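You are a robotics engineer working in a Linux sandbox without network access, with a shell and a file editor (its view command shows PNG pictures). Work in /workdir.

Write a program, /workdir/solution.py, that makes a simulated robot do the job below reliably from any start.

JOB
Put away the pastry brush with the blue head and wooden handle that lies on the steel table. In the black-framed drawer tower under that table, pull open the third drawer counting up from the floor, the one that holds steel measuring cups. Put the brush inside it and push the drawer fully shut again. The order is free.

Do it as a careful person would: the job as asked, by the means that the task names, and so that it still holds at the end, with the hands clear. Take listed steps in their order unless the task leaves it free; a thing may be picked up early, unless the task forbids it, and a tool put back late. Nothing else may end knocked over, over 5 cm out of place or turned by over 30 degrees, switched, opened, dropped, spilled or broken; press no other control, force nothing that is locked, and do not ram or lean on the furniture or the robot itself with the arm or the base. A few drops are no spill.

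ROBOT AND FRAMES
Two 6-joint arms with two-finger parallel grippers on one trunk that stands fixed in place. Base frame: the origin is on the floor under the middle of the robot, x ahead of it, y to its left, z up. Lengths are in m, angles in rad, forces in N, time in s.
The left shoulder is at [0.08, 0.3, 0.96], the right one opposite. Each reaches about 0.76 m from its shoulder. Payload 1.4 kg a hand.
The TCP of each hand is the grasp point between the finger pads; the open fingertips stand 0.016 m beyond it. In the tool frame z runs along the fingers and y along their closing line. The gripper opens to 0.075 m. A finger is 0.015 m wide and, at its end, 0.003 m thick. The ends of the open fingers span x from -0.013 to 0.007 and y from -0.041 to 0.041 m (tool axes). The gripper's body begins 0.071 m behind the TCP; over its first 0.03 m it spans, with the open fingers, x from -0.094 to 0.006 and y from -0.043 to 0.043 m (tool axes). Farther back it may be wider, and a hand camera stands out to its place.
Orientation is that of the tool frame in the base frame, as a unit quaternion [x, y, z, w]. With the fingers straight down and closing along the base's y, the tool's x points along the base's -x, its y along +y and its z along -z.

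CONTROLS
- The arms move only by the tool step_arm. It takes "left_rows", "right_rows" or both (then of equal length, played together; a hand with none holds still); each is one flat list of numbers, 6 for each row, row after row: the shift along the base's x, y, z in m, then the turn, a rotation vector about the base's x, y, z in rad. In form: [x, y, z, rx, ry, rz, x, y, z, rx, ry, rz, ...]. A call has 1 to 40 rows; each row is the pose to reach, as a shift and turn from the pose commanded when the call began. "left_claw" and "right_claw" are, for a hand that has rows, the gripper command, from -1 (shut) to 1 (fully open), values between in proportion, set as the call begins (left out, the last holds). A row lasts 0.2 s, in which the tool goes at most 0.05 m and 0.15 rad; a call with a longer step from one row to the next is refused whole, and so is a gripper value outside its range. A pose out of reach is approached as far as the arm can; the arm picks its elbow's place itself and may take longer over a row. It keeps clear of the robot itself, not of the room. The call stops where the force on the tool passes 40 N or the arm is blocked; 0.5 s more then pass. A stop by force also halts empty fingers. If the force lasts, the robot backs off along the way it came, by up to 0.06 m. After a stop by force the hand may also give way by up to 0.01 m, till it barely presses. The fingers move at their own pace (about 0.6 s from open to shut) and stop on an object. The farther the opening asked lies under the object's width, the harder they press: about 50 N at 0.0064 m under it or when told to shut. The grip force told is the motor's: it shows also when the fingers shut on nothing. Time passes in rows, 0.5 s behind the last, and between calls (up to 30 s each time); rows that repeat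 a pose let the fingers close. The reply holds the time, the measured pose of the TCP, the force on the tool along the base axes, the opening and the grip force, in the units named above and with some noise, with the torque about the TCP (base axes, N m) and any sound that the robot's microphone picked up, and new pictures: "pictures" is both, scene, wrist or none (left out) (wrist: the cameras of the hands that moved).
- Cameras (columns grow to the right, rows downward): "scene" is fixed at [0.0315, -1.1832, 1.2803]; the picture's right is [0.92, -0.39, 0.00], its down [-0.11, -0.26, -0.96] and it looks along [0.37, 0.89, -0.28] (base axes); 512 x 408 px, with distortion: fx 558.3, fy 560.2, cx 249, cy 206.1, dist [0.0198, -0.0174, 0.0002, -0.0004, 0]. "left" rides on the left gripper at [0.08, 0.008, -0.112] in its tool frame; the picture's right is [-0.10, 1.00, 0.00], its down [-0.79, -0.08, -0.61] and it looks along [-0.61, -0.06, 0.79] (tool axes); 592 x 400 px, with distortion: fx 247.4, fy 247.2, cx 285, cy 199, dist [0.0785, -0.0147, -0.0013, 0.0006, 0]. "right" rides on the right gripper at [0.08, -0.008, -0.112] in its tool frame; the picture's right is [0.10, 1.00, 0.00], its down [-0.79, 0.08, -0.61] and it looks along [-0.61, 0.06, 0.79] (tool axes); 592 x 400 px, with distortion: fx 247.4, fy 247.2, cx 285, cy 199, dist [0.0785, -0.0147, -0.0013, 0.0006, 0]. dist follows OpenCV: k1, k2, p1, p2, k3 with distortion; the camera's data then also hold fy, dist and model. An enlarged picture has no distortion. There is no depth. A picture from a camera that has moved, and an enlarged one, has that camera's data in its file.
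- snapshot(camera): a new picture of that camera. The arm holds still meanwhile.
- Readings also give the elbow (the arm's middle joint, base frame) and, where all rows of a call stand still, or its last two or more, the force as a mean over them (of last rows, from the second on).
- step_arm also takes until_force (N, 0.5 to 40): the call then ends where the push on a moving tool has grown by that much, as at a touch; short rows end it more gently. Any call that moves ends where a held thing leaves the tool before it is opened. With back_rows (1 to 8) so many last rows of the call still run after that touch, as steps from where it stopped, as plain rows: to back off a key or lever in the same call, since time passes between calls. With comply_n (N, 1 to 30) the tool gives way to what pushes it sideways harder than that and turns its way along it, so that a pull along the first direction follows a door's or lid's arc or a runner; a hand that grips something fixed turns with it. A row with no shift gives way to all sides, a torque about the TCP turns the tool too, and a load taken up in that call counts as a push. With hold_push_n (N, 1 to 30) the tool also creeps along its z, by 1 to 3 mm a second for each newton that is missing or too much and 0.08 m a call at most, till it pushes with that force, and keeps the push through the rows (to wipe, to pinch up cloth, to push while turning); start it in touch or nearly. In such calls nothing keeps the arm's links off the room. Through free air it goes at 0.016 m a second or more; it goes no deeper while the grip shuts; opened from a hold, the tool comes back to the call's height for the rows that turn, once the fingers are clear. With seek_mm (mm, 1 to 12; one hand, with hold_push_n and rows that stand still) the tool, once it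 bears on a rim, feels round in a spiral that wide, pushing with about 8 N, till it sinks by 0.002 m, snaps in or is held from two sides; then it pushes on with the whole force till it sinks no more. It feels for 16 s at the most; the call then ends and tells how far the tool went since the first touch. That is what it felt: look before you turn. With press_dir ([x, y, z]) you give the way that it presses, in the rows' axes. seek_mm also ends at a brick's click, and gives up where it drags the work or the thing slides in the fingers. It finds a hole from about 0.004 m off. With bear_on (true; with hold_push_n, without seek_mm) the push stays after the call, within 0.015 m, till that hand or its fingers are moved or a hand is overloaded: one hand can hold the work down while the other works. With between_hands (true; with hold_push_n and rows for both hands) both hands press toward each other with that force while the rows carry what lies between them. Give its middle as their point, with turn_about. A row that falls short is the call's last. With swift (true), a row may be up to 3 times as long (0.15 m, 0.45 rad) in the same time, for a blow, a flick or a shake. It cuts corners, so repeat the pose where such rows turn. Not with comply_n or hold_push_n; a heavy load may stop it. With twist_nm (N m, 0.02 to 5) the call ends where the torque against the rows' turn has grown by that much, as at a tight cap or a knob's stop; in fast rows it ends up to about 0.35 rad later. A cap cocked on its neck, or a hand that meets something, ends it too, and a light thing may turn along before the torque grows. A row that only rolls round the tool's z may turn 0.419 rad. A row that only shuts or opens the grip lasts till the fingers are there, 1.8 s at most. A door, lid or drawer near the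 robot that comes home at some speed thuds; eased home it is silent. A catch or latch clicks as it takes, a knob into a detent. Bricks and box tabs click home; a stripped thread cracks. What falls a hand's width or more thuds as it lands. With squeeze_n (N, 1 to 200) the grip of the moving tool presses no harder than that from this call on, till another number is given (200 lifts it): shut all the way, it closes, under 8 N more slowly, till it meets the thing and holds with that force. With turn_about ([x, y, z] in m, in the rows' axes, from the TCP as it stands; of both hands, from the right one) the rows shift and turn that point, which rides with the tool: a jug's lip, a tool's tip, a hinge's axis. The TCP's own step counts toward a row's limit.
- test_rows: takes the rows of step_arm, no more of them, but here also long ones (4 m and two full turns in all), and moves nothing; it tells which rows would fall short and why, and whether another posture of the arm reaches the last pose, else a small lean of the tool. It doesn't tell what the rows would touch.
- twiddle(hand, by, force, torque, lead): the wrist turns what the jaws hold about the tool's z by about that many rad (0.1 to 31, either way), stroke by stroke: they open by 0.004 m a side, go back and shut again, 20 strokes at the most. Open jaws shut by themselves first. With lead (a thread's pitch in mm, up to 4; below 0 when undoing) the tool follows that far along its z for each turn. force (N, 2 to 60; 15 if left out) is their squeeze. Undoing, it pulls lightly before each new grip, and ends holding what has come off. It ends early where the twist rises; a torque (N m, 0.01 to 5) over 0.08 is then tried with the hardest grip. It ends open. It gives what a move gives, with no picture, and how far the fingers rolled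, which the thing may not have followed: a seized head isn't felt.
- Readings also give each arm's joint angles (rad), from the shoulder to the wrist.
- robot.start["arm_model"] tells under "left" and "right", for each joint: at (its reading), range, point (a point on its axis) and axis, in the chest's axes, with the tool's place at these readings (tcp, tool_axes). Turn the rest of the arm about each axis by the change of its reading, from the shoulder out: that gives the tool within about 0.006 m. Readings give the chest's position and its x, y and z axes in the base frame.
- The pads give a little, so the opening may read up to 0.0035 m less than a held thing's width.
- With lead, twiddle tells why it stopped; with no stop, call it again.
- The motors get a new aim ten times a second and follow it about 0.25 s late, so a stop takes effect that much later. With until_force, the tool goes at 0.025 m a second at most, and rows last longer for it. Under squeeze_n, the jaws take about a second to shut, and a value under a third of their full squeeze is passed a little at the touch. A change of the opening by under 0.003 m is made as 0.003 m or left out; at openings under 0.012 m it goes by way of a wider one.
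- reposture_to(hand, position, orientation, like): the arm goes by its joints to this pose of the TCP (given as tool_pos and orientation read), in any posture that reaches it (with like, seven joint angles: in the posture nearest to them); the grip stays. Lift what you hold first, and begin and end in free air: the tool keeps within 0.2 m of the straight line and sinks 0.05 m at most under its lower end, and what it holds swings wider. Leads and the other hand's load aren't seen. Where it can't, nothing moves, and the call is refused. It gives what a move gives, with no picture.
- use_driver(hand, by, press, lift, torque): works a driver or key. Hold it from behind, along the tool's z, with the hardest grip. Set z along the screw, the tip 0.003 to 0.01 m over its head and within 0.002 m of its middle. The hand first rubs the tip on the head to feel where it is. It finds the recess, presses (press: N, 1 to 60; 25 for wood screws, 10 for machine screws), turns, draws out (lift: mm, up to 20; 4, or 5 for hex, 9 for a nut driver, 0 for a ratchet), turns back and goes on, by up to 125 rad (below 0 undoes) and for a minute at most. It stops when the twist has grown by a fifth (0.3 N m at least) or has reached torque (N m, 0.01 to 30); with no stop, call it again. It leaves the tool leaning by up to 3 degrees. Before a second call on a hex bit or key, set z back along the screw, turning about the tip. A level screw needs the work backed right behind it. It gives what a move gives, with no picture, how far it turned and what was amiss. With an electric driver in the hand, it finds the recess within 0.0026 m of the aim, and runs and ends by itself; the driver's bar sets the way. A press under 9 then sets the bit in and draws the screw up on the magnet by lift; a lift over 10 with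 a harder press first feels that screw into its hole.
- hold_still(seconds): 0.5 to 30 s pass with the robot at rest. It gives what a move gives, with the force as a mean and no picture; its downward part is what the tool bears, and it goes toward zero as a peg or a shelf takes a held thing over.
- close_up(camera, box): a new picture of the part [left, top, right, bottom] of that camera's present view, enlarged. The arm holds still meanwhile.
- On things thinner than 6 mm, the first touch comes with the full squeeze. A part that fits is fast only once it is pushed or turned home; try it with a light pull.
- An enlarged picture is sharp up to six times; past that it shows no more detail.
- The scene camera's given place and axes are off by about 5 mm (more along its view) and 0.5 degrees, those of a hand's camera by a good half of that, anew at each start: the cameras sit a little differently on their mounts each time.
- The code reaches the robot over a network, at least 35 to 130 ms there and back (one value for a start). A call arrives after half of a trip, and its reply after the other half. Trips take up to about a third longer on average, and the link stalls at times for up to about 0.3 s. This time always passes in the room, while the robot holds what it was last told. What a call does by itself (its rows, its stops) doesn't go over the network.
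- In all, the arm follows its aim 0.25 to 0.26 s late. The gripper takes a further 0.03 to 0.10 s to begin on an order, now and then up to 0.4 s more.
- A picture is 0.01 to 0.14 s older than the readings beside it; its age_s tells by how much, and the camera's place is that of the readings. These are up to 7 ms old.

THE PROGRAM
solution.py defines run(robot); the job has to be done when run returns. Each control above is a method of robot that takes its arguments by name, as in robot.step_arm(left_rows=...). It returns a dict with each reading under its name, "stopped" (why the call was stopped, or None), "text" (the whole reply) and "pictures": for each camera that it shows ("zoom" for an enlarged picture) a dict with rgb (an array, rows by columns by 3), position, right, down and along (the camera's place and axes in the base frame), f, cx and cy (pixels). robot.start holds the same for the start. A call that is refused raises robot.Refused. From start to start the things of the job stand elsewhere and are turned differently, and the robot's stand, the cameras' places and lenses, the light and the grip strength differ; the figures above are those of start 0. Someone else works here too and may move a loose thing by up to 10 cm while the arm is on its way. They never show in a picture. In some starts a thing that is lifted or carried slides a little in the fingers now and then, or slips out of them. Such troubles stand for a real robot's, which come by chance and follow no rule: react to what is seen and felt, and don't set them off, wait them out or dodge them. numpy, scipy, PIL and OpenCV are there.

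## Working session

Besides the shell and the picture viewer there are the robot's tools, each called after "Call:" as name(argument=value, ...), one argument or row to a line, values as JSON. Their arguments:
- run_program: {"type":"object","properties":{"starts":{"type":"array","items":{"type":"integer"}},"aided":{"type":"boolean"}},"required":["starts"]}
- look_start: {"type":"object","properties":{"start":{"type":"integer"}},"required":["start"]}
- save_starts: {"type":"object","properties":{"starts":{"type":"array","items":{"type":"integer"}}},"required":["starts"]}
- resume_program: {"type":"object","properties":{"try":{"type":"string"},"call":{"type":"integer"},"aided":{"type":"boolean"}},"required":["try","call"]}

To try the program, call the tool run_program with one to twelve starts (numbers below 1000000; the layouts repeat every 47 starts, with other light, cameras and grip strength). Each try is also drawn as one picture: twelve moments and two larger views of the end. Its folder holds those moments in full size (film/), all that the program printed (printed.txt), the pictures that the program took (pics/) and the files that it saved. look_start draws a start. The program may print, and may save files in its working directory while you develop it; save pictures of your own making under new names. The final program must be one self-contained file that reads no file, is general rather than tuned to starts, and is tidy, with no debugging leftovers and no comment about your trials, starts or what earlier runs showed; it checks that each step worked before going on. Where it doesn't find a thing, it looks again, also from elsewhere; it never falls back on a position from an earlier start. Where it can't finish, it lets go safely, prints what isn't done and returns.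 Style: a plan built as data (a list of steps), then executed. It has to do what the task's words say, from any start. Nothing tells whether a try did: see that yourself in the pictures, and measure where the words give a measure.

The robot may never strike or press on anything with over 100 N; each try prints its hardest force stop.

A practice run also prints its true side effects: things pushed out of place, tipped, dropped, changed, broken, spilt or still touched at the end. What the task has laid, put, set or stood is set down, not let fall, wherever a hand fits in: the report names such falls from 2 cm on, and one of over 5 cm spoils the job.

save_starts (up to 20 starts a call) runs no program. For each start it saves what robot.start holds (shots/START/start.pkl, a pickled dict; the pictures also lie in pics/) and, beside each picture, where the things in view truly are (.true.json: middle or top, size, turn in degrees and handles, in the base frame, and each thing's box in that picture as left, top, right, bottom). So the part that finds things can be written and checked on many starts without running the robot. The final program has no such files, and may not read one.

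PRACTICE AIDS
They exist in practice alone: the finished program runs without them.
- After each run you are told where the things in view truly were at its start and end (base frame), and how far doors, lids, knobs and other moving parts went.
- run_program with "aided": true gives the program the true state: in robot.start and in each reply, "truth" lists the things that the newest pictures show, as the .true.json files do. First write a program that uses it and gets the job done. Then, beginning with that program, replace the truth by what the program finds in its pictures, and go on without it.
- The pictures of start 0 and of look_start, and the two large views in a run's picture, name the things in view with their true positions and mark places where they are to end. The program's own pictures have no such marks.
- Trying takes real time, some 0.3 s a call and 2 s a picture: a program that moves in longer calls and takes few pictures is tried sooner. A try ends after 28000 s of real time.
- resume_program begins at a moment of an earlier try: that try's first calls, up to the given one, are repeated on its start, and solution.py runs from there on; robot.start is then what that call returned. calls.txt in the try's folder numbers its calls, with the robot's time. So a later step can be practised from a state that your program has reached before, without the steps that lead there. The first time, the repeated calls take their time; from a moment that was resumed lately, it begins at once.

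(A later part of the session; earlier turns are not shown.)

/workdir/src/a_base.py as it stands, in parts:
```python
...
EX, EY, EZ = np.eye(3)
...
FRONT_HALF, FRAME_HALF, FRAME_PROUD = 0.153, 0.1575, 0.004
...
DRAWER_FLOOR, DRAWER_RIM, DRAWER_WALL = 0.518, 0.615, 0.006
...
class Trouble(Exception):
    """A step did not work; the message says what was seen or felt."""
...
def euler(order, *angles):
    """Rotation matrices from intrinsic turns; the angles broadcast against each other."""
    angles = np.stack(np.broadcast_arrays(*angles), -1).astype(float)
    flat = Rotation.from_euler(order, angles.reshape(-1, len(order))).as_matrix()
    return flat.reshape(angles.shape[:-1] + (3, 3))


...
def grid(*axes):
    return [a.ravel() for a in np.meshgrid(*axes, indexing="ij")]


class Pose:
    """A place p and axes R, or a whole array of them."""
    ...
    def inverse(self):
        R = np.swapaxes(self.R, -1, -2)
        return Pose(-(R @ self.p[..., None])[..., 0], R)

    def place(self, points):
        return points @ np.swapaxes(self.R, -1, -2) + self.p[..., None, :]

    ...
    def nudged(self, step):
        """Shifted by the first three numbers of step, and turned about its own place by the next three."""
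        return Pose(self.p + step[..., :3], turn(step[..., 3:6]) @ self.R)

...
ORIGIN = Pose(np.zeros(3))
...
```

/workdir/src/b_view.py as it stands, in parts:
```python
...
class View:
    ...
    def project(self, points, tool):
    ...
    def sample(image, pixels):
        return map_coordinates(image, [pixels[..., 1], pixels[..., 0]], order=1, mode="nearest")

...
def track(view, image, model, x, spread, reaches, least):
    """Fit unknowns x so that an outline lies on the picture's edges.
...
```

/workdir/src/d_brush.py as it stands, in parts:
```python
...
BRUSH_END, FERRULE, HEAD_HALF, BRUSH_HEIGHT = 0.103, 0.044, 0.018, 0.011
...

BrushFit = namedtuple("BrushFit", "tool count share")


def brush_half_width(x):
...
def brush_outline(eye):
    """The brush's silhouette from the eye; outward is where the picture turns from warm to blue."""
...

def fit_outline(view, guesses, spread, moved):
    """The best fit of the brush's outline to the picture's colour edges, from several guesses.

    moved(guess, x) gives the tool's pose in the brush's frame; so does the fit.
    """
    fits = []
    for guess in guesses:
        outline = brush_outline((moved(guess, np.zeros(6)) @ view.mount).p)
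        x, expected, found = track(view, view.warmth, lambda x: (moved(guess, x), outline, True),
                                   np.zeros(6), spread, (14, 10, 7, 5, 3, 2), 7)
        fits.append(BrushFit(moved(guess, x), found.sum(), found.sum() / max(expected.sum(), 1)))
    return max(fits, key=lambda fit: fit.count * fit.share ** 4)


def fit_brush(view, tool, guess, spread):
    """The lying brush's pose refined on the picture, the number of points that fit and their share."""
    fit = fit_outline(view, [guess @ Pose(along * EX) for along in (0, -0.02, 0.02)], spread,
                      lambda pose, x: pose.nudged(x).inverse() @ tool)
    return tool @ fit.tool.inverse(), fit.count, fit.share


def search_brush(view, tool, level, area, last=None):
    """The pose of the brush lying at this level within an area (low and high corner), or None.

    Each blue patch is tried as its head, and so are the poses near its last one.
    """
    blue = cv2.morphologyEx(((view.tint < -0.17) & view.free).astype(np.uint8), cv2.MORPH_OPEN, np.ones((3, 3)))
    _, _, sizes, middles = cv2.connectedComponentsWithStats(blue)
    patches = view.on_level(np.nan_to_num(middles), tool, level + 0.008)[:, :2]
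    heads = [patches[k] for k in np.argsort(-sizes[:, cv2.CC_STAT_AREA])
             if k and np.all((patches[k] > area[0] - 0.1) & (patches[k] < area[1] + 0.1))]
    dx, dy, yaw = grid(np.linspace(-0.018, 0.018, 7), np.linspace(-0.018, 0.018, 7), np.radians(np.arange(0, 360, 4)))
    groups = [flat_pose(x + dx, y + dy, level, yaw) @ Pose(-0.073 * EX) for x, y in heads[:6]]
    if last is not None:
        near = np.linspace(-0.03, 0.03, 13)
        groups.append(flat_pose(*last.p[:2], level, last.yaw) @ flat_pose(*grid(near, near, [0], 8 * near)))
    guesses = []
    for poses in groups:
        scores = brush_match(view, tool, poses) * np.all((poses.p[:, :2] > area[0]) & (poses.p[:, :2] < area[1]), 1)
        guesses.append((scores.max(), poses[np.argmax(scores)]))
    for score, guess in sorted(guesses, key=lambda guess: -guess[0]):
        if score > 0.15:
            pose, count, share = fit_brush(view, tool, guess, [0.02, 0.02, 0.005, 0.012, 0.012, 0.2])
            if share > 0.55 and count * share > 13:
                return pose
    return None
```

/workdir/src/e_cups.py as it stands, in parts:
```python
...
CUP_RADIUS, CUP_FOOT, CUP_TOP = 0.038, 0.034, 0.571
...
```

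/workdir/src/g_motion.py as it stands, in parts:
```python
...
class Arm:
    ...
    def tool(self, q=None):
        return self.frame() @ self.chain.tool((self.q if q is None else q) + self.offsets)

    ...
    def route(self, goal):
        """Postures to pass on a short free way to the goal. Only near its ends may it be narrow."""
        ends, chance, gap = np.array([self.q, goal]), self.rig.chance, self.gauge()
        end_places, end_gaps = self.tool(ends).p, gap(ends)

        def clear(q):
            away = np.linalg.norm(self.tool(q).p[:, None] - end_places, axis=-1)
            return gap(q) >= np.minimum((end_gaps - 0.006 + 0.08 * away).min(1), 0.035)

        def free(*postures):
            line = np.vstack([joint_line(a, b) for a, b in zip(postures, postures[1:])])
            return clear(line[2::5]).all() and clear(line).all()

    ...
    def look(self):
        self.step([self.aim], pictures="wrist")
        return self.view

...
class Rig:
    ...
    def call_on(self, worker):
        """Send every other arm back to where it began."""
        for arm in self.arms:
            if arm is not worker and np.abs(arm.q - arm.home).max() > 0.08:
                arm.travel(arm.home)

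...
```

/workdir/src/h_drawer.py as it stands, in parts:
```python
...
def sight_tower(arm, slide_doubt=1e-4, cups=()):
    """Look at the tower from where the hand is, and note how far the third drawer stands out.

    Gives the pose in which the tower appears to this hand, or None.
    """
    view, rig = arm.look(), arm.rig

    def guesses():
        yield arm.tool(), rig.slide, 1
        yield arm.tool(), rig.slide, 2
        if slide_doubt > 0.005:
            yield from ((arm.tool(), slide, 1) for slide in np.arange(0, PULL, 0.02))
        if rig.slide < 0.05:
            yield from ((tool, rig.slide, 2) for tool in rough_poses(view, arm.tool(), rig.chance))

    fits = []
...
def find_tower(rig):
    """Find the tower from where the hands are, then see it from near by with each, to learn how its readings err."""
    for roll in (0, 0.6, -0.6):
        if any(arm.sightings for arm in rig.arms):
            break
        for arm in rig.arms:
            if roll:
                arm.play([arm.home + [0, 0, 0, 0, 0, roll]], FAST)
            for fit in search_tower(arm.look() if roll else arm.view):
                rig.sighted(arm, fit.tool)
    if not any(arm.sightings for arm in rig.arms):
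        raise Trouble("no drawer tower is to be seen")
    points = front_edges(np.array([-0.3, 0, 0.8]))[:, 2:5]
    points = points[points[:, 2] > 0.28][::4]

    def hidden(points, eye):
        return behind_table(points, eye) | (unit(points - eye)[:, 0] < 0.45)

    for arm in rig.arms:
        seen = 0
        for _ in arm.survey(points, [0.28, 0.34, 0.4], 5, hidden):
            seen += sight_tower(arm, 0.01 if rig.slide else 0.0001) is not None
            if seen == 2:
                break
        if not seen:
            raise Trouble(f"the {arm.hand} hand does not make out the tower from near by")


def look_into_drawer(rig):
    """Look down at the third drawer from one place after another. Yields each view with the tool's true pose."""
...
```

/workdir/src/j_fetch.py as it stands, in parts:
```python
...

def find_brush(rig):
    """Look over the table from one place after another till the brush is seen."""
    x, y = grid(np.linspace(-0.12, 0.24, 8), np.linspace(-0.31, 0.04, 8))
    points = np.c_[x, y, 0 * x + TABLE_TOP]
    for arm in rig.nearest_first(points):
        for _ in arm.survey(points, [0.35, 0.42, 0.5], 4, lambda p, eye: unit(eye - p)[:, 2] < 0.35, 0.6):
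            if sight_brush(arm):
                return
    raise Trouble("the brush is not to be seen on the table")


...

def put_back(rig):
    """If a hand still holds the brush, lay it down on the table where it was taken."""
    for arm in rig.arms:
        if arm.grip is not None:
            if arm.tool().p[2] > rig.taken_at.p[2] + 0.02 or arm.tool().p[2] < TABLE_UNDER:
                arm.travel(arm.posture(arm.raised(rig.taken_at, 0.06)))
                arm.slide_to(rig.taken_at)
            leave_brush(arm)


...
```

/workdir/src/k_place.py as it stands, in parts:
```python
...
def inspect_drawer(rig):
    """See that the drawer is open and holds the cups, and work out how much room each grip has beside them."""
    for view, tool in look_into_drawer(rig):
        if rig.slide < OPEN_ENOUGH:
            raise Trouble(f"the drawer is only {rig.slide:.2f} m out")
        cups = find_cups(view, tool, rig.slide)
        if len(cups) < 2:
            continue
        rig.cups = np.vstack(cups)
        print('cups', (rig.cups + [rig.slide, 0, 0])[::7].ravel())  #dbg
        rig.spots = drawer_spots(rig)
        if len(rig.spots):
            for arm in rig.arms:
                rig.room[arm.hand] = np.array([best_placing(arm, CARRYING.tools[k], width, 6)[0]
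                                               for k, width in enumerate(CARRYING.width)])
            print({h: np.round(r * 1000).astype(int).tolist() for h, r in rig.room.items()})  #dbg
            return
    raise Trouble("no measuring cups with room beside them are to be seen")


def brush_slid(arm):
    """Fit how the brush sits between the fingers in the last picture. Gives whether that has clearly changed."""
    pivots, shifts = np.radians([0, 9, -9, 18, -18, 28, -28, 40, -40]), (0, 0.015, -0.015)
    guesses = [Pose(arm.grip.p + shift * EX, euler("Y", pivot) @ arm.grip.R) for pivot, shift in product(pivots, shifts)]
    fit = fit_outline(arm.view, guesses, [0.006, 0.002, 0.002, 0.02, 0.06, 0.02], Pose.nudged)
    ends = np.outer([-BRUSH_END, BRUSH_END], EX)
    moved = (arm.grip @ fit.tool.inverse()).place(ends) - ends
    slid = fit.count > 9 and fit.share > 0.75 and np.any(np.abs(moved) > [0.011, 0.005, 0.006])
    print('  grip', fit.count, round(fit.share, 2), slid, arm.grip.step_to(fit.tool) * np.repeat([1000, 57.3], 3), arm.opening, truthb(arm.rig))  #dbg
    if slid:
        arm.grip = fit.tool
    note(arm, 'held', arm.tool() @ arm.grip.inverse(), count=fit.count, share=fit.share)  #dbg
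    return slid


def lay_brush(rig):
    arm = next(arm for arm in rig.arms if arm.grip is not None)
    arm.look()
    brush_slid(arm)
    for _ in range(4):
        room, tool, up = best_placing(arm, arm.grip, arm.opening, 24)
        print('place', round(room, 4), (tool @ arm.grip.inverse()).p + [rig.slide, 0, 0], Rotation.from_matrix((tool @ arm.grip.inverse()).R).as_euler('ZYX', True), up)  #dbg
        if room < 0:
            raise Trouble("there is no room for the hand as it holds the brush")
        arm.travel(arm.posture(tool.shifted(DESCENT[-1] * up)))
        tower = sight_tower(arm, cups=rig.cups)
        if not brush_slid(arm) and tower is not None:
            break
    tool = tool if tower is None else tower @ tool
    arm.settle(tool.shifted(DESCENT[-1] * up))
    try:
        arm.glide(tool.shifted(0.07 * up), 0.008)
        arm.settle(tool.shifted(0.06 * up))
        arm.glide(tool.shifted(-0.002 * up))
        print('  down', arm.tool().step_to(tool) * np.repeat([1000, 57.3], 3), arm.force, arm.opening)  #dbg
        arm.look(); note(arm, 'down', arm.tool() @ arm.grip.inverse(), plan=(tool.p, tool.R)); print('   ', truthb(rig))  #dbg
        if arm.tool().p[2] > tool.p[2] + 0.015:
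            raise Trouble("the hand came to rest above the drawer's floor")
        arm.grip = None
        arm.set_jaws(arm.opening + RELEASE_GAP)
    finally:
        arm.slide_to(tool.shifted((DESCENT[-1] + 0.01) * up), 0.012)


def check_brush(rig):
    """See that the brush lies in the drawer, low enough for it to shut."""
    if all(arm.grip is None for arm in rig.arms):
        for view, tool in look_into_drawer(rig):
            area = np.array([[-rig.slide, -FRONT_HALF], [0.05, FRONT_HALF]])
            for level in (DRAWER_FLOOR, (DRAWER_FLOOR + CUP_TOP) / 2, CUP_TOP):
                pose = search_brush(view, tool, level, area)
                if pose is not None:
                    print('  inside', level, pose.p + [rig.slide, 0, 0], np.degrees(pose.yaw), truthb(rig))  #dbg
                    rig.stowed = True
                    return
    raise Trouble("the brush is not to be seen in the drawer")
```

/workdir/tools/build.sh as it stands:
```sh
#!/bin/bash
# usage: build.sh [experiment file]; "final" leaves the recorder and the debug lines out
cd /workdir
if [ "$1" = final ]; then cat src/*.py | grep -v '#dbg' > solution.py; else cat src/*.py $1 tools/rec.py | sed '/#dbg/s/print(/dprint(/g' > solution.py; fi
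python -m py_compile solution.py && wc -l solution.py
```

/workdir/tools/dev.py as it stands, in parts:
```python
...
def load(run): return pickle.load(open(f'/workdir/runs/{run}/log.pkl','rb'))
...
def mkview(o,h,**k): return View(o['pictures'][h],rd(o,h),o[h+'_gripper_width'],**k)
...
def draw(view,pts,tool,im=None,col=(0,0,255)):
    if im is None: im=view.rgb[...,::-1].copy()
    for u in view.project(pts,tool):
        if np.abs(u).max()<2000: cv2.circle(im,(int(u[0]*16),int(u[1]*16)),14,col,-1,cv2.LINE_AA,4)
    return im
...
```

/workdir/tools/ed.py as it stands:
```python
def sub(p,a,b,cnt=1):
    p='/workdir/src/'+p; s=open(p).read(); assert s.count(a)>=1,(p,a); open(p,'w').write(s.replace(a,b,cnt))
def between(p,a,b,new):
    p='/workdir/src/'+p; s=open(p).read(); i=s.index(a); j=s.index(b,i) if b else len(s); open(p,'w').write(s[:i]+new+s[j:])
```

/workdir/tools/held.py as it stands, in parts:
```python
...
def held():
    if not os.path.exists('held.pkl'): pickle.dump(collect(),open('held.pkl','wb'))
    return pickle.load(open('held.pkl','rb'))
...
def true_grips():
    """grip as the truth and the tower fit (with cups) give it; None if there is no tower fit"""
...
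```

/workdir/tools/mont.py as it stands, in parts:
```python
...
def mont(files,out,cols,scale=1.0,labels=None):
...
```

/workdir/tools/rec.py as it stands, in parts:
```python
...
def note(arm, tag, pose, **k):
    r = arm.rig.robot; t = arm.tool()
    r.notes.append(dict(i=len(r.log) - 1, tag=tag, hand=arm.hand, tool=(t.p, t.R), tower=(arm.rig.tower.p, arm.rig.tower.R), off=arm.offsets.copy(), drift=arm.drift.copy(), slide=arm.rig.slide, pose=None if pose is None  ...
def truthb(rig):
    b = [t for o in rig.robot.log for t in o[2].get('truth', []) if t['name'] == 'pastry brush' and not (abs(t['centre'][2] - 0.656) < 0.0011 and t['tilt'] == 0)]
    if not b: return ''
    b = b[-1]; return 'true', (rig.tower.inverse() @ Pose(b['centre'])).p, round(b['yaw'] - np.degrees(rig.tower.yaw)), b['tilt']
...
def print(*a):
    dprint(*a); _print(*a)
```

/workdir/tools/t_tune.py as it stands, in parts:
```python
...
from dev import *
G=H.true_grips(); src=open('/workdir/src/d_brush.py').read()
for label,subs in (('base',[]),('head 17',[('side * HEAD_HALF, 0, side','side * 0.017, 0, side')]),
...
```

View /workdir/view/a.png

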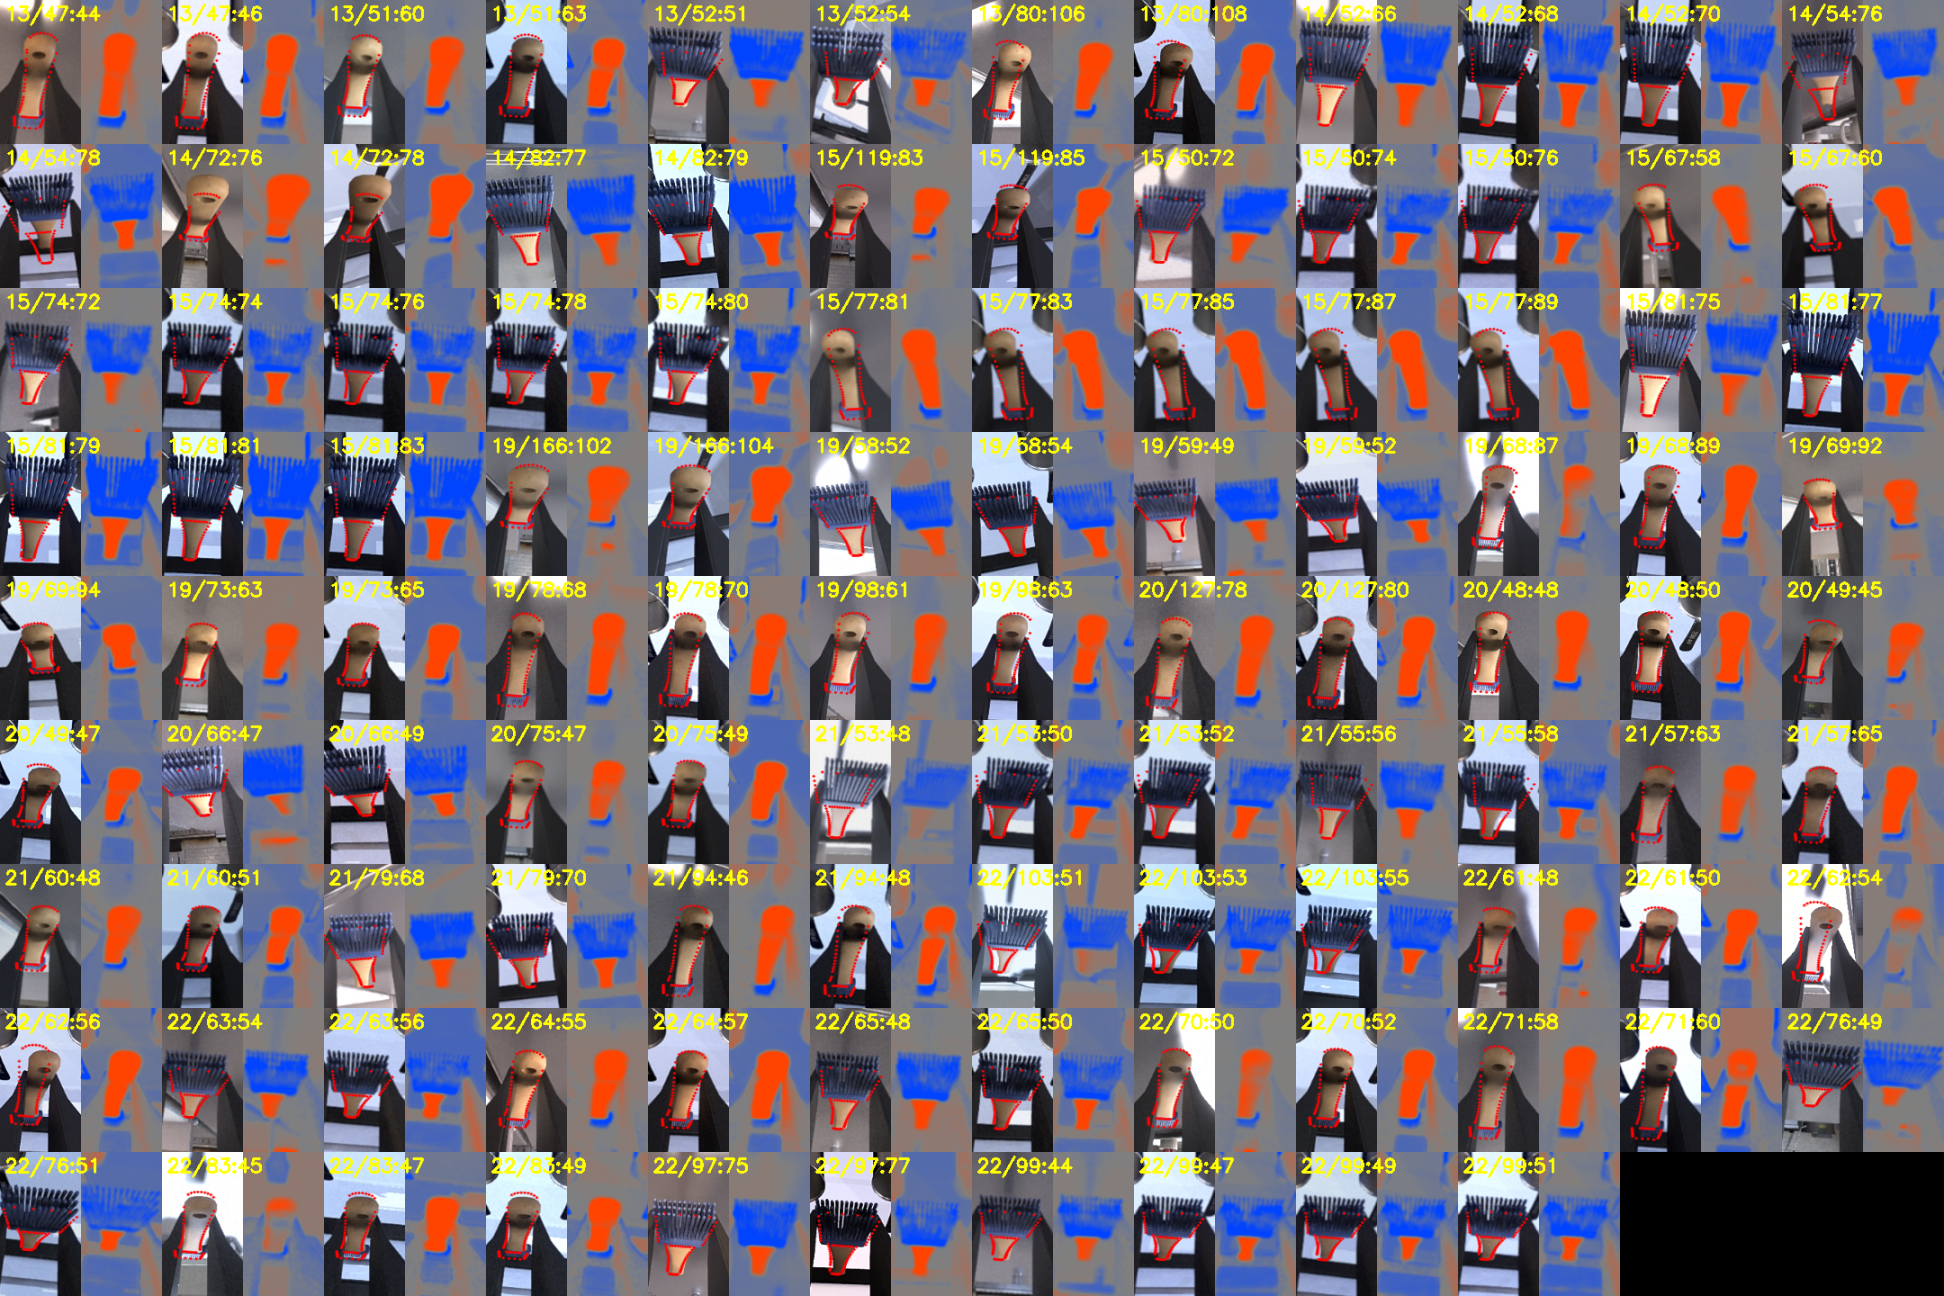

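```bash
cd /workdir/tools; cat > t_held3.py <<'E'
from held import *
if not os.path.exists('tg.pkl'):
    pickle.dump([(r,n['i'],None if tg is None else ((tg[0].p,tg[0].R),tg[1],tg[2])) for r,n,v,g,tg in true_grips()],open('tg.pkl','wb'))
TG=pickle.load(open('tg.pkl','rb'))
def measure(view,grip):
    line = view.project(np.linspace([0.09, 0, 0.06], [-0.12, 0, 0.03], 300), ORIGIN)
    warm = np.cumsum(np.clip(view.sample(view.tint, line) - 0.15, -0.1, 0.1) * np.gradient(line[:, 1])) * 10
    pivot, shift = grid(np.radians(np.arange(-30, 31)), np.arange(-0.02, 0.021, 0.002))
    grips = Pose(grip.p + np.outer(shift, EX), euler("Y", pivot) @ grip.R)
    corners = np.array([[-0.101, 0, 0.002], [-0.101, 0, 0.009], [FERRULE, 0, 0.01]])
    rows = view.project(grips.inverse().place(corners), ORIGIN)[..., 1]
    scores = np.interp(rows.max(1), line[:, 1], warm) - np.interp(rows.min(1), line[:, 1], warm)
    k0=np.argmin(abs(pivot)+abs(shift))
    k=np.argmax(scores-20*abs(pivot)-300*abs(shift))
    return grips[k],np.degrees(pivot[k]),shift[k],scores[k],scores[k0],line
ims=[];lab=[]
for (r,n,o,g,tw,_),(_,_,tg) in zip(H:=held(),TG):
    if tw is None: continue
    v=mkview(o,n['hand']); g=Pose(*g)
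    f,pv,sh,s,s0,line=measure(v,g)
    t=''
    if tg:
        T=Pose(*tg[0])
        for x in (g,f):
            B=T@x.inverse(); e=(B.place(np.array([[0,0,0.0055]]))[0]-tg[1])@B.R*1000; t+=f' | err {np.round(e).astype(int)} tilt {np.degrees(np.arccos(B.R[2,2])):.0f}/{tg[2]}'
    print(r,n['i'],'piv %.0f sh %.0f  %.0f vs %.0f'%(pv,sh*1000,s,s0),t)
    im=draw(v,brush_outline((f@v.mount).p)[0],f)
    for u in line[::8]: cv2.circle(im,(int(u[0]),int(u[1])),1,(0,255,0),-1)
    ims.append(im[60:300,235:345]); lab.append(f"{r[1:3]}/{r[9:]}:{n['i']}")
mont(ims,'/workdir/view/a.png',16,1,lab)
E
time python t_held3.py
```

```text
013_start47 46 piv 0 sh -0  89 vs 89  | err [-2  3 -2] tilt 5/7 | err [-2  3 -2] tilt 5/7
013_start51 63 piv -1 sh -2  75 vs 73  | err [-1  2 -3] tilt 7/9 | err [ 1  2 -4] tilt 8/9
013_start52 54 piv -1 sh -0  28 vs 27  | err [-19  -9 -12] tilt 80/79 | err [-19  -9 -10] tilt 80/79
013_start80 108 piv 0 sh -0  71 vs 71  | err [ 1  0 -2] tilt 8/10 | err [ 1  0 -2] tilt 8/10
014_start52 68 piv -2 sh -8  48 vs 43  | err [-15  -1  -6] tilt 6/6 | err [-7 -1 -4] tilt 4/6
014_start52 70 piv -2 sh -8  48 vs 43  | err [-15  -4  -6] tilt 6/6 | err [-8 -4 -3] tilt 4/6
014_start54 78 piv 5 sh -18  30 vs 5  | err [ 0  1 11] tilt 4/8 | err [19  1  3] tilt 9/8
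014_start72 78 piv 1 sh 20  60 vs 44  | err [29  2 -4] tilt 24/24 | err [10  2 -3] tilt 24/24
014_start82 79 piv -1 sh -6  35 vs 32  | err [-17  -2  -6] tilt 9/8 | err [-11  -2  -5] tilt 8/8
015_start119 85 piv 0 sh -2  49 vs 48  | err [ 5  3 -3] tilt 19/20 | err [ 7  3 -3] tilt 19/20
015_start50 74 piv 0 sh 4  15 vs 13  | err [-2 -3 -4] tilt 9/8 | err [-6 -3 -4] tilt 9/8
015_start50 76 piv 5 sh 2  11 vs 4  | err [-3 -3 -4] tilt 9/9 | err [ -4  -3 -11] tilt 14/9
015_start67 60 piv 0 sh -2  62 vs 61  | err [-1  1 -4] tilt 7/8 | err [ 1  1 -4] tilt 7/8
015_start74 74 piv -1 sh -0  34 vs 32  | err [-4  2 -4] tilt 8/8 | err [-4  2 -2] tilt 7/8
015_start74 76 piv -1 sh -0  34 vs 33  | err [-4  1 -3] tilt 10/11 | err [-4  1 -2] tilt 9/11
015_start74 78 piv -1 sh -0  35 vs 32  | err [-3  1 -4] tilt 7/7 | err [-3  1 -2] tilt 6/7
015_start74 80 piv 0 sh 2  34 vs 33  | err [-2  0 -4] tilt 9/9 | err [-4  0 -4] tilt 9/9
015_start77 83 piv 0 sh -0  83 vs 83  | err [-4  4 -1] tilt 7/8 | err [-4  4 -1] tilt 7/8
015_start77 85 piv 0 sh -0  83 vs 83  | err [-4  5 -1] tilt 7/8 | err [-4  5 -1] tilt 7/8
015_start77 87 piv -1 sh -0  83 vs 83  | err [-4  4  0] tilt 7/8 | err [-4  4 -2] tilt 8/8
015_start77 89 piv -1 sh -0  83 vs 83  | err [-4  4  0] tilt 7/8 | err [-5  4 -2] tilt 8/8
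015_start81 77 piv -1 sh -8  46 vs 42  | err [-17  -2  -6] tilt 7/7 | err [-9 -2 -5] tilt 6/7
015_start81 79 piv 0 sh -6  44 vs 39  | err [-15  -3  -5] tilt 8/8 | err [-9 -3 -5] tilt 8/8
015_start81 81 piv 0 sh -4  44 vs 42  | err [-19  -1  -6] tilt 7/7 | err [-15  -1  -6] tilt 7/7
015_start81 83 piv -1 sh -8  46 vs 42  | err [-18  -1  -5] tilt 5/5 | err [-10  -1  -4] tilt 4/5
019_start166 104 piv 0 sh 2  60 vs 59  | err [ 2  2 -2] tilt 20/21 | err [ 0  2 -2] tilt 20/21
019_start58 54 piv -1 sh -0  32 vs 29  | err [ 1 -4 -3] tilt 11/11 | err [ 1 -4 -2] tilt 11/11
019_start59 52 piv -1 sh -0  24 vs 22  | err [ 3  2 -3] tilt 8/7 | err [ 3  2 -1] tilt 7/7
019_start68 89 piv -1 sh 4  79 vs 74  | err [ 3  3 -1] tilt 7/8 | err [-1  3 -2] tilt 8/8
019_start69 94 piv 0 sh 2  48 vs 47  | err [-4  2 -3] tilt 8/9 | err [-6  2 -3] tilt 8/9
019_start73 65 piv -1 sh 2  59 vs 57  | err [ 1  5 -1] tilt 8/9 | err [-1  5 -2] tilt 9/9
019_start78 70 piv 0 sh 2  88 vs 86  | err [ 1 -3 -2] tilt 5/6 | err [-1 -3 -2] tilt 5/6
019_start98 63 piv 0 sh -0  74 vs 74  | err [-2  3 -1] tilt 7/8 | err [-2  3 -1] tilt 7/8
020_start127 80 piv -1 sh 4  87 vs 81  | err [ 0  0 -1] tilt 6/7 | err [-4  0 -2] tilt 7/7
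020_start48 50 piv 0 sh 2  77 vs 75  | err [-1  1 -2] tilt 8/9 | err [-3  1 -2] tilt 8/9
020_start49 47 piv -1 sh -2  56 vs 54  | err [ 0 -1 -2] tilt 8/9 | err [ 2 -1 -3] tilt 9/9
020_start66 49 piv -1 sh -6  24 vs 21  | err [ 3 -2 -1] tilt 9/9 | err [ 8 -2  0] tilt 8/9
020_start75 49 piv 0 sh -0  62 vs 62  | err [-3  0 -2] tilt 7/8 | err [-3  0 -2] tilt 7/8
021_start53 50 piv 0 sh -0  33 vs 33  | err [-3  4 -3] tilt 8/8 | err [-3  4 -3] tilt 8/8
021_start53 52 piv -1 sh -0  33 vs 32  | err [-3  3 -3] tilt 8/8 | err [-3  3 -1] tilt 7/8
021_start55 58 piv 0 sh -0  32 vs 32  | err [-1 -7 -1] tilt 8/8 | err [-1 -7 -1] tilt 8/8
021_start57 65 piv -1 sh 4  73 vs 68  | err [0 5 0] tilt 8/8 | err [-4  5 -1] tilt 9/8
021_start60 51 piv -1 sh -0  60 vs 59  | err [ 0  1 -2] tilt 11/12 | err [ 0  1 -4] tilt 12/12
021_start79 70 piv 0 sh -0  30 vs 30  | err [-6 -4  1] tilt 9/9 | err [-6 -4  1] tilt 9/9
021_start94 48 piv -1 sh -2  64 vs 60  | err [-3 -1 -1] tilt 5/6 | err [-1 -1 -2] tilt 6/6
022_start103 53 piv -1 sh -4  27 vs 25  | err [-1  5 -2] tilt 9/9 | err [ 3  5 -1] tilt 8/9
022_start103 55 piv 0 sh -0  25 vs 25  | err [-1  4 -2] tilt 6/7 | err [-1  4 -2] tilt 6/7
022_start61 50 piv -1 sh -0  60 vs 59  | err [-3  1 -1] tilt 8/9 | err [-3  1 -2] tilt 9/9
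022_start62 56 piv 0 sh -4  72 vs 68  | err [ 0 -5 -4] tilt 6/7 | err [ 4 -5 -4] tilt 6/7
022_start63 56 piv -1 sh -4  25 vs 24  | err [ 2 -1 -1] tilt 8/7 | err [ 6 -1  1] tilt 7/7
022_start64 57 piv 0 sh 2  73 vs 71  | err [ 2 -1  0] tilt 6/7 | err [ 0 -1  0] tilt 6/7
022_start65 50 piv -1 sh -4  33 vs 31  | err [-1 -1 -1] tilt 9/9 | err [ 3 -1  1] tilt 8/9
022_start70 52 piv 0 sh -0  74 vs 74  | err [-4 -1 -2] tilt 8/9 | err [-4 -1 -2] tilt 8/9
022_start71 60 piv -1 sh -0  78 vs 76  | err [2 0 0] tilt 4/5 | err [ 2  0 -1] tilt 5/5
022_start76 51 piv -1 sh -4  20 vs 19  | err [-1 -4 -1] tilt 8/8 | err [ 3 -4  0] tilt 7/8
022_start83 47 piv -1 sh -2  59 vs 57  | err [ 5 -4 -4] tilt 6/4 | err [ 7 -4 -5] tilt 5/4
022_start83 49 piv -1 sh -2  59 vs 56  | err [ 7 -3 -3] tilt 7/10 | err [ 9 -3 -4] tilt 8/10
022_start97 77 piv -1 sh -0  32 vs 30  | err [ 1 -2 -1] tilt 9/9 | err [ 1 -2  0] tilt 8/9
022_start99 47 piv -1 sh -2  25 vs 24  | err [-1  0 -1] tilt 9/9 | err [1 0 0] tilt 8/9
022_start99 49 piv 0 sh -0  23 vs 23  | err [ 1  2 -1] tilt 12/12 | err [ 1  2 -1] tilt 12/12
022_start99 51 piv 0 sh -0  24 vs 24  | err [ 1 -1 -1] tilt 9/8 | err [ 1 -1 -1] tilt 9/8
real	0m13.484s
user	0m11.151s
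sys	0m2.512s
```

```bash
cd /workdir/tools; cat > e1.py <<'E'
from ed import *
between('k_place.py','def brush_slid','def lay_brush','''def brush_slid(arm):
    """See in the last picture how the brush sits between the fingers. Gives whether that has clearly changed.

    Each pivot and sag would lay the wooden handle over another stretch of the gap between the fingers.
    """
    view = arm.view
    gap = view.project(np.linspace([0.09, 0, 0.06], [-0.12, 0, 0.03], 300), ORIGIN)
    wood = np.cumsum(np.clip(10 * view.sample(view.tint, gap) - 1.5, -1, 1) * np.gradient(gap[:, 1]))
    pivot, sag = grid(np.radians(np.arange(-30, 31)), np.arange(-4, 13) / 1000)
    grips = Pose(arm.grip.p + np.outer(sag, EZ), euler("Y", pivot) @ arm.grip.R)
    rows = view.project(grips.inverse().place(HANDLE_CORNERS), ORIGIN)[..., 1]
    change = 20 * np.abs(pivot) + 400 * np.abs(sag)
    scores = np.interp(rows.max(1), gap[:, 1], wood) - np.interp(rows.min(1), gap[:, 1], wood) - change
    best = np.argmax(scores)
    slid = scores[best] > max(scores[np.argmin(change)], 0) + 9
    print('  grip', slid, round(scores[best]), round(scores[np.argmin(change)]), np.degrees(pivot[best]), sag[best], arm.opening, truthb(arm.rig))  #dbg
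    if slid:
        arm.grip = grips[best]
    note(arm, 'held', arm.tool() @ arm.grip.inverse())  #dbg
    return slid


''')
sub('k_place.py','''    arm.look()
    brush_slid(arm)
''','')
between('k_place.py','    if all(arm.grip is None for arm in rig.arms):','    raise Trouble("the brush is not to be seen in the drawer")','''    for view, tool in look_into_drawer(rig):
        area = np.array([[-rig.slide, -FRONT_HALF], [0.05, FRONT_HALF]])
        for level in (DRAWER_FLOOR, (DRAWER_FLOOR + CUP_TOP) / 2, CUP_TOP):
            pose = search_brush(view, tool, level, area)
            if pose is not None:
                print('  inside', level, pose.p + [rig.slide, 0, 0], np.degrees(pose.yaw), truthb(rig))  #dbg
                rig.stowed = True
                return
''')
sub('d_brush.py','''
BrushFit = namedtuple("BrushFit", "tool count share")
''','''HANDLE_CORNERS = np.array([[-0.101, 0, 0.002], [-0.101, 0, 0.009], [FERRULE, 0, 0.01]])   # seen from the side
''')
between('d_brush.py','def fit_outline','def search_brush','''def fit_brush(view, tool, guess, spread):
    """The lying brush's pose refined on the picture's colour edges, the number of points that fit and their share."""
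    def refined(pose):
        outline = brush_outline((pose.inverse() @ tool @ view.mount).p)
        x, expected, fits = track(view, view.warmth, lambda x: (pose.nudged(x).inverse() @ tool, outline, True),
                                  np.zeros(6), spread, (14, 10, 7, 5, 3, 2), 7)
        return pose.nudged(x), fits.sum(), fits.sum() / max(expected.sum(), 1)

    return max((refined(guess @ Pose(along * EX)) for along in (0, -0.02, 0.02)), key=lambda f: f[1] * f[2] ** 4)


''')
sub('g_motion.py','''        end_places, end_gaps = self.tool(ends).p, gap(ends)
''','''        end_places, end_gaps = self.tool(ends).p, gap(ends) - 0.006
''')
sub('g_motion.py','''            return gap(q) >= np.minimum((end_gaps - 0.006 + 0.08 * away).min(1), 0.035)
''','''            needed = np.minimum(end_gaps + 0.5 * away, np.maximum(end_gaps, 0) + 0.08 * away)
            return gap(q) >= np.minimum(needed.min(1), 0.035)
''')
sub('g_motion.py','''        """Send every other arm back to where it began."""
''','''        """Make ready for new work: no hand holds the brush, and every other arm is back where it began."""
        put_back(self)
''')
sub('j_fetch.py','''    put_back(rig)
    find_brush(rig)
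''','''    find_brush(rig)
''')
sub('h_drawer.py','        if not seen:\n','        if not seen and len(arm.sightings) < 2:\n')
E
python e1.py; cat > t_held4.py <<'E'
from held import *
import builtins
TG=pickle.load(open('tg.pkl','rb'))
class A: rig=None; opening=0; tool=lambda s:ORIGIN
for (r,n,o,g,tw,_),(_,_,tg) in zip(held(),TG):
    if tw is None: continue
    a=A(); a.view=mkview(o,n['hand']); a.grip=g=Pose(*g); print(r,n['i'],end='')
    if brush_slid(a):
        T=Pose(*tg[0])
        for x in (g,a.grip):
            B=T@x.inverse(); e=(B.place(np.array([[0,0,0.0055]]))[0]-tg[1])@B.R*1000; print(f'     err {np.round(e).astype(int)} tilt {np.degrees(np.arccos(B.R[2,2])):.0f}/{tg[2]}')
E
python t_held4.py | awk '{print $1,$2,$4,$5,$6,$7,$8}' | column -c 200
```

```text
bash: column: command not found
```

```bash
cd /workdir/tools; python t_held4.py | cut -c1-80 | awk '{printf "%s | ", $0} NR%3==0{print ""}'
```

```text
013_start47 46  grip False 90 89 0.0 0.001 0  | 013_start51 63  grip False 74 73 -1.0 -0.001 0  | 013_start52 54  grip False 28 27 -2.0 0.002 0  | 
013_start80 108  grip False 71 71 -1.0 -0.001 0  | 014_start52 68  grip False 45 43 -2.0 0.003 0  | 014_start52 70  grip False 45 43 -2.0 0.003 0  | 
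014_start54 78  grip True 27 5 4.0 0.006 0  |      err [ 0  1 11] tilt 4/8 |      err [ 1  1 -1] tilt 8/8 | 
014_start72 78  grip True 61 44 4.0 0.01 0  |      err [29  2 -4] tilt 24/24 |      err [ 30   2 -10] tilt 23/24 | 
014_start82 79  grip False 34 32 -2.0 0.003 0  | 015_start119 85  grip False 48 48 0.0 0.0 0  | 015_start50 74  grip False 14 13 0.0 -0.001 0  | 
015_start50 76  grip False 11 4 6.000000000000001 -0.004 0  | 015_start67 60  grip False 61 61 0.0 0.0 0  | 015_start74 74  grip False 34 32 -1.0 0.0 0  | 
015_start74 76  grip False 34 33 0.0 -0.001 0  | 015_start74 78  grip False 35 32 -1.0 0.0 0  | 015_start74 80  grip False 34 33 0.0 -0.001 0  | 
015_start77 83  grip False 83 83 0.0 0.0 0  | 015_start77 85  grip False 83 83 0.0 0.0 0  | 015_start77 87  grip False 83 83 -1.0 -0.001 0  | 
015_start77 89  grip False 83 83 -1.0 0.0 0  | 015_start81 77  grip False 44 42 -1.0 0.003 0  | 015_start81 79  grip False 42 39 0.0 0.003 0  | 
015_start81 81  grip False 44 42 -1.0 0.003 0  | 015_start81 83  grip False 44 42 -1.0 0.003 0  | 019_start166 104  grip False 60 59 0.0 0.001 0  | 
019_start58 54  grip False 31 29 -1.0 0.0 0  | 019_start59 52  grip False 23 22 -1.0 0.0 0  | 019_start68 89  grip False 79 74 0.0 0.002 0  | 
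019_start69 94  grip False 47 47 0.0 0.0 0  | 019_start73 65  grip False 59 57 0.0 0.001 0  | 019_start78 70  grip False 88 86 0.0 0.001 0  | 
019_start98 63  grip False 75 74 0.0 0.001 0  | 020_start127 80  grip False 86 81 0.0 0.002 0  | 020_start48 50  grip False 77 75 0.0 0.001 0  | 
020_start49 47  grip False 56 54 -1.0 -0.001 0  | 020_start66 49  grip False 23 21 -1.0 0.001 0  | 020_start75 49  grip False 62 62 0.0 0.001 0  | 
021_start53 50  grip False 33 33 0.0 0.0 0  | 021_start53 52  grip False 32 32 -1.0 0.0 0  | 021_start55 58  grip False 33 32 -1.0 0.001 0  | 
021_start57 65  grip False 73 68 0.0 0.002 0  | 021_start60 51  grip False 59 59 -1.0 0.0 0  | 021_start79 70  grip False 30 30 0.0 0.0 0  | 
021_start94 48  grip False 63 60 -2.0 -0.001 0  | 022_start103 53  grip False 26 25 -1.0 0.001 0  | 022_start103 55  grip False 25 25 0.0 0.0 0  | 
022_start61 50  grip False 60 59 -1.0 0.0 0  | 022_start62 56  grip False 71 68 -1.0 -0.002 0  | 022_start63 56  grip False 25 24 -1.0 0.001 0  | 
022_start64 57  grip False 73 71 0.0 0.001 0  | 022_start65 50  grip False 32 31 -1.0 0.001 0  | 022_start70 52  grip False 74 74 0.0 0.001 0  | 
022_start71 60  grip False 77 76 -1.0 0.0 0  | 022_start76 51  grip False 20 19 -1.0 0.001 0  | 022_start83 47  grip False 59 57 -1.0 -0.001 0  | 
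022_start83 49  grip False 58 56 -1.0 -0.001 0  | 022_start97 77  grip False 32 30 -1.0 0.0 0  | 022_start99 47  grip False 25 24 -1.0 0.001 0  | 
022_start99 49  grip False 23 23 0.0 0.0 0  | 022_start99 51  grip False 24 24 0.0 0.0 0  | 
```

```bash
cd /workdir; tools/build.sh; cp -r src old/src_023
```

```text
1676 solution.py
```

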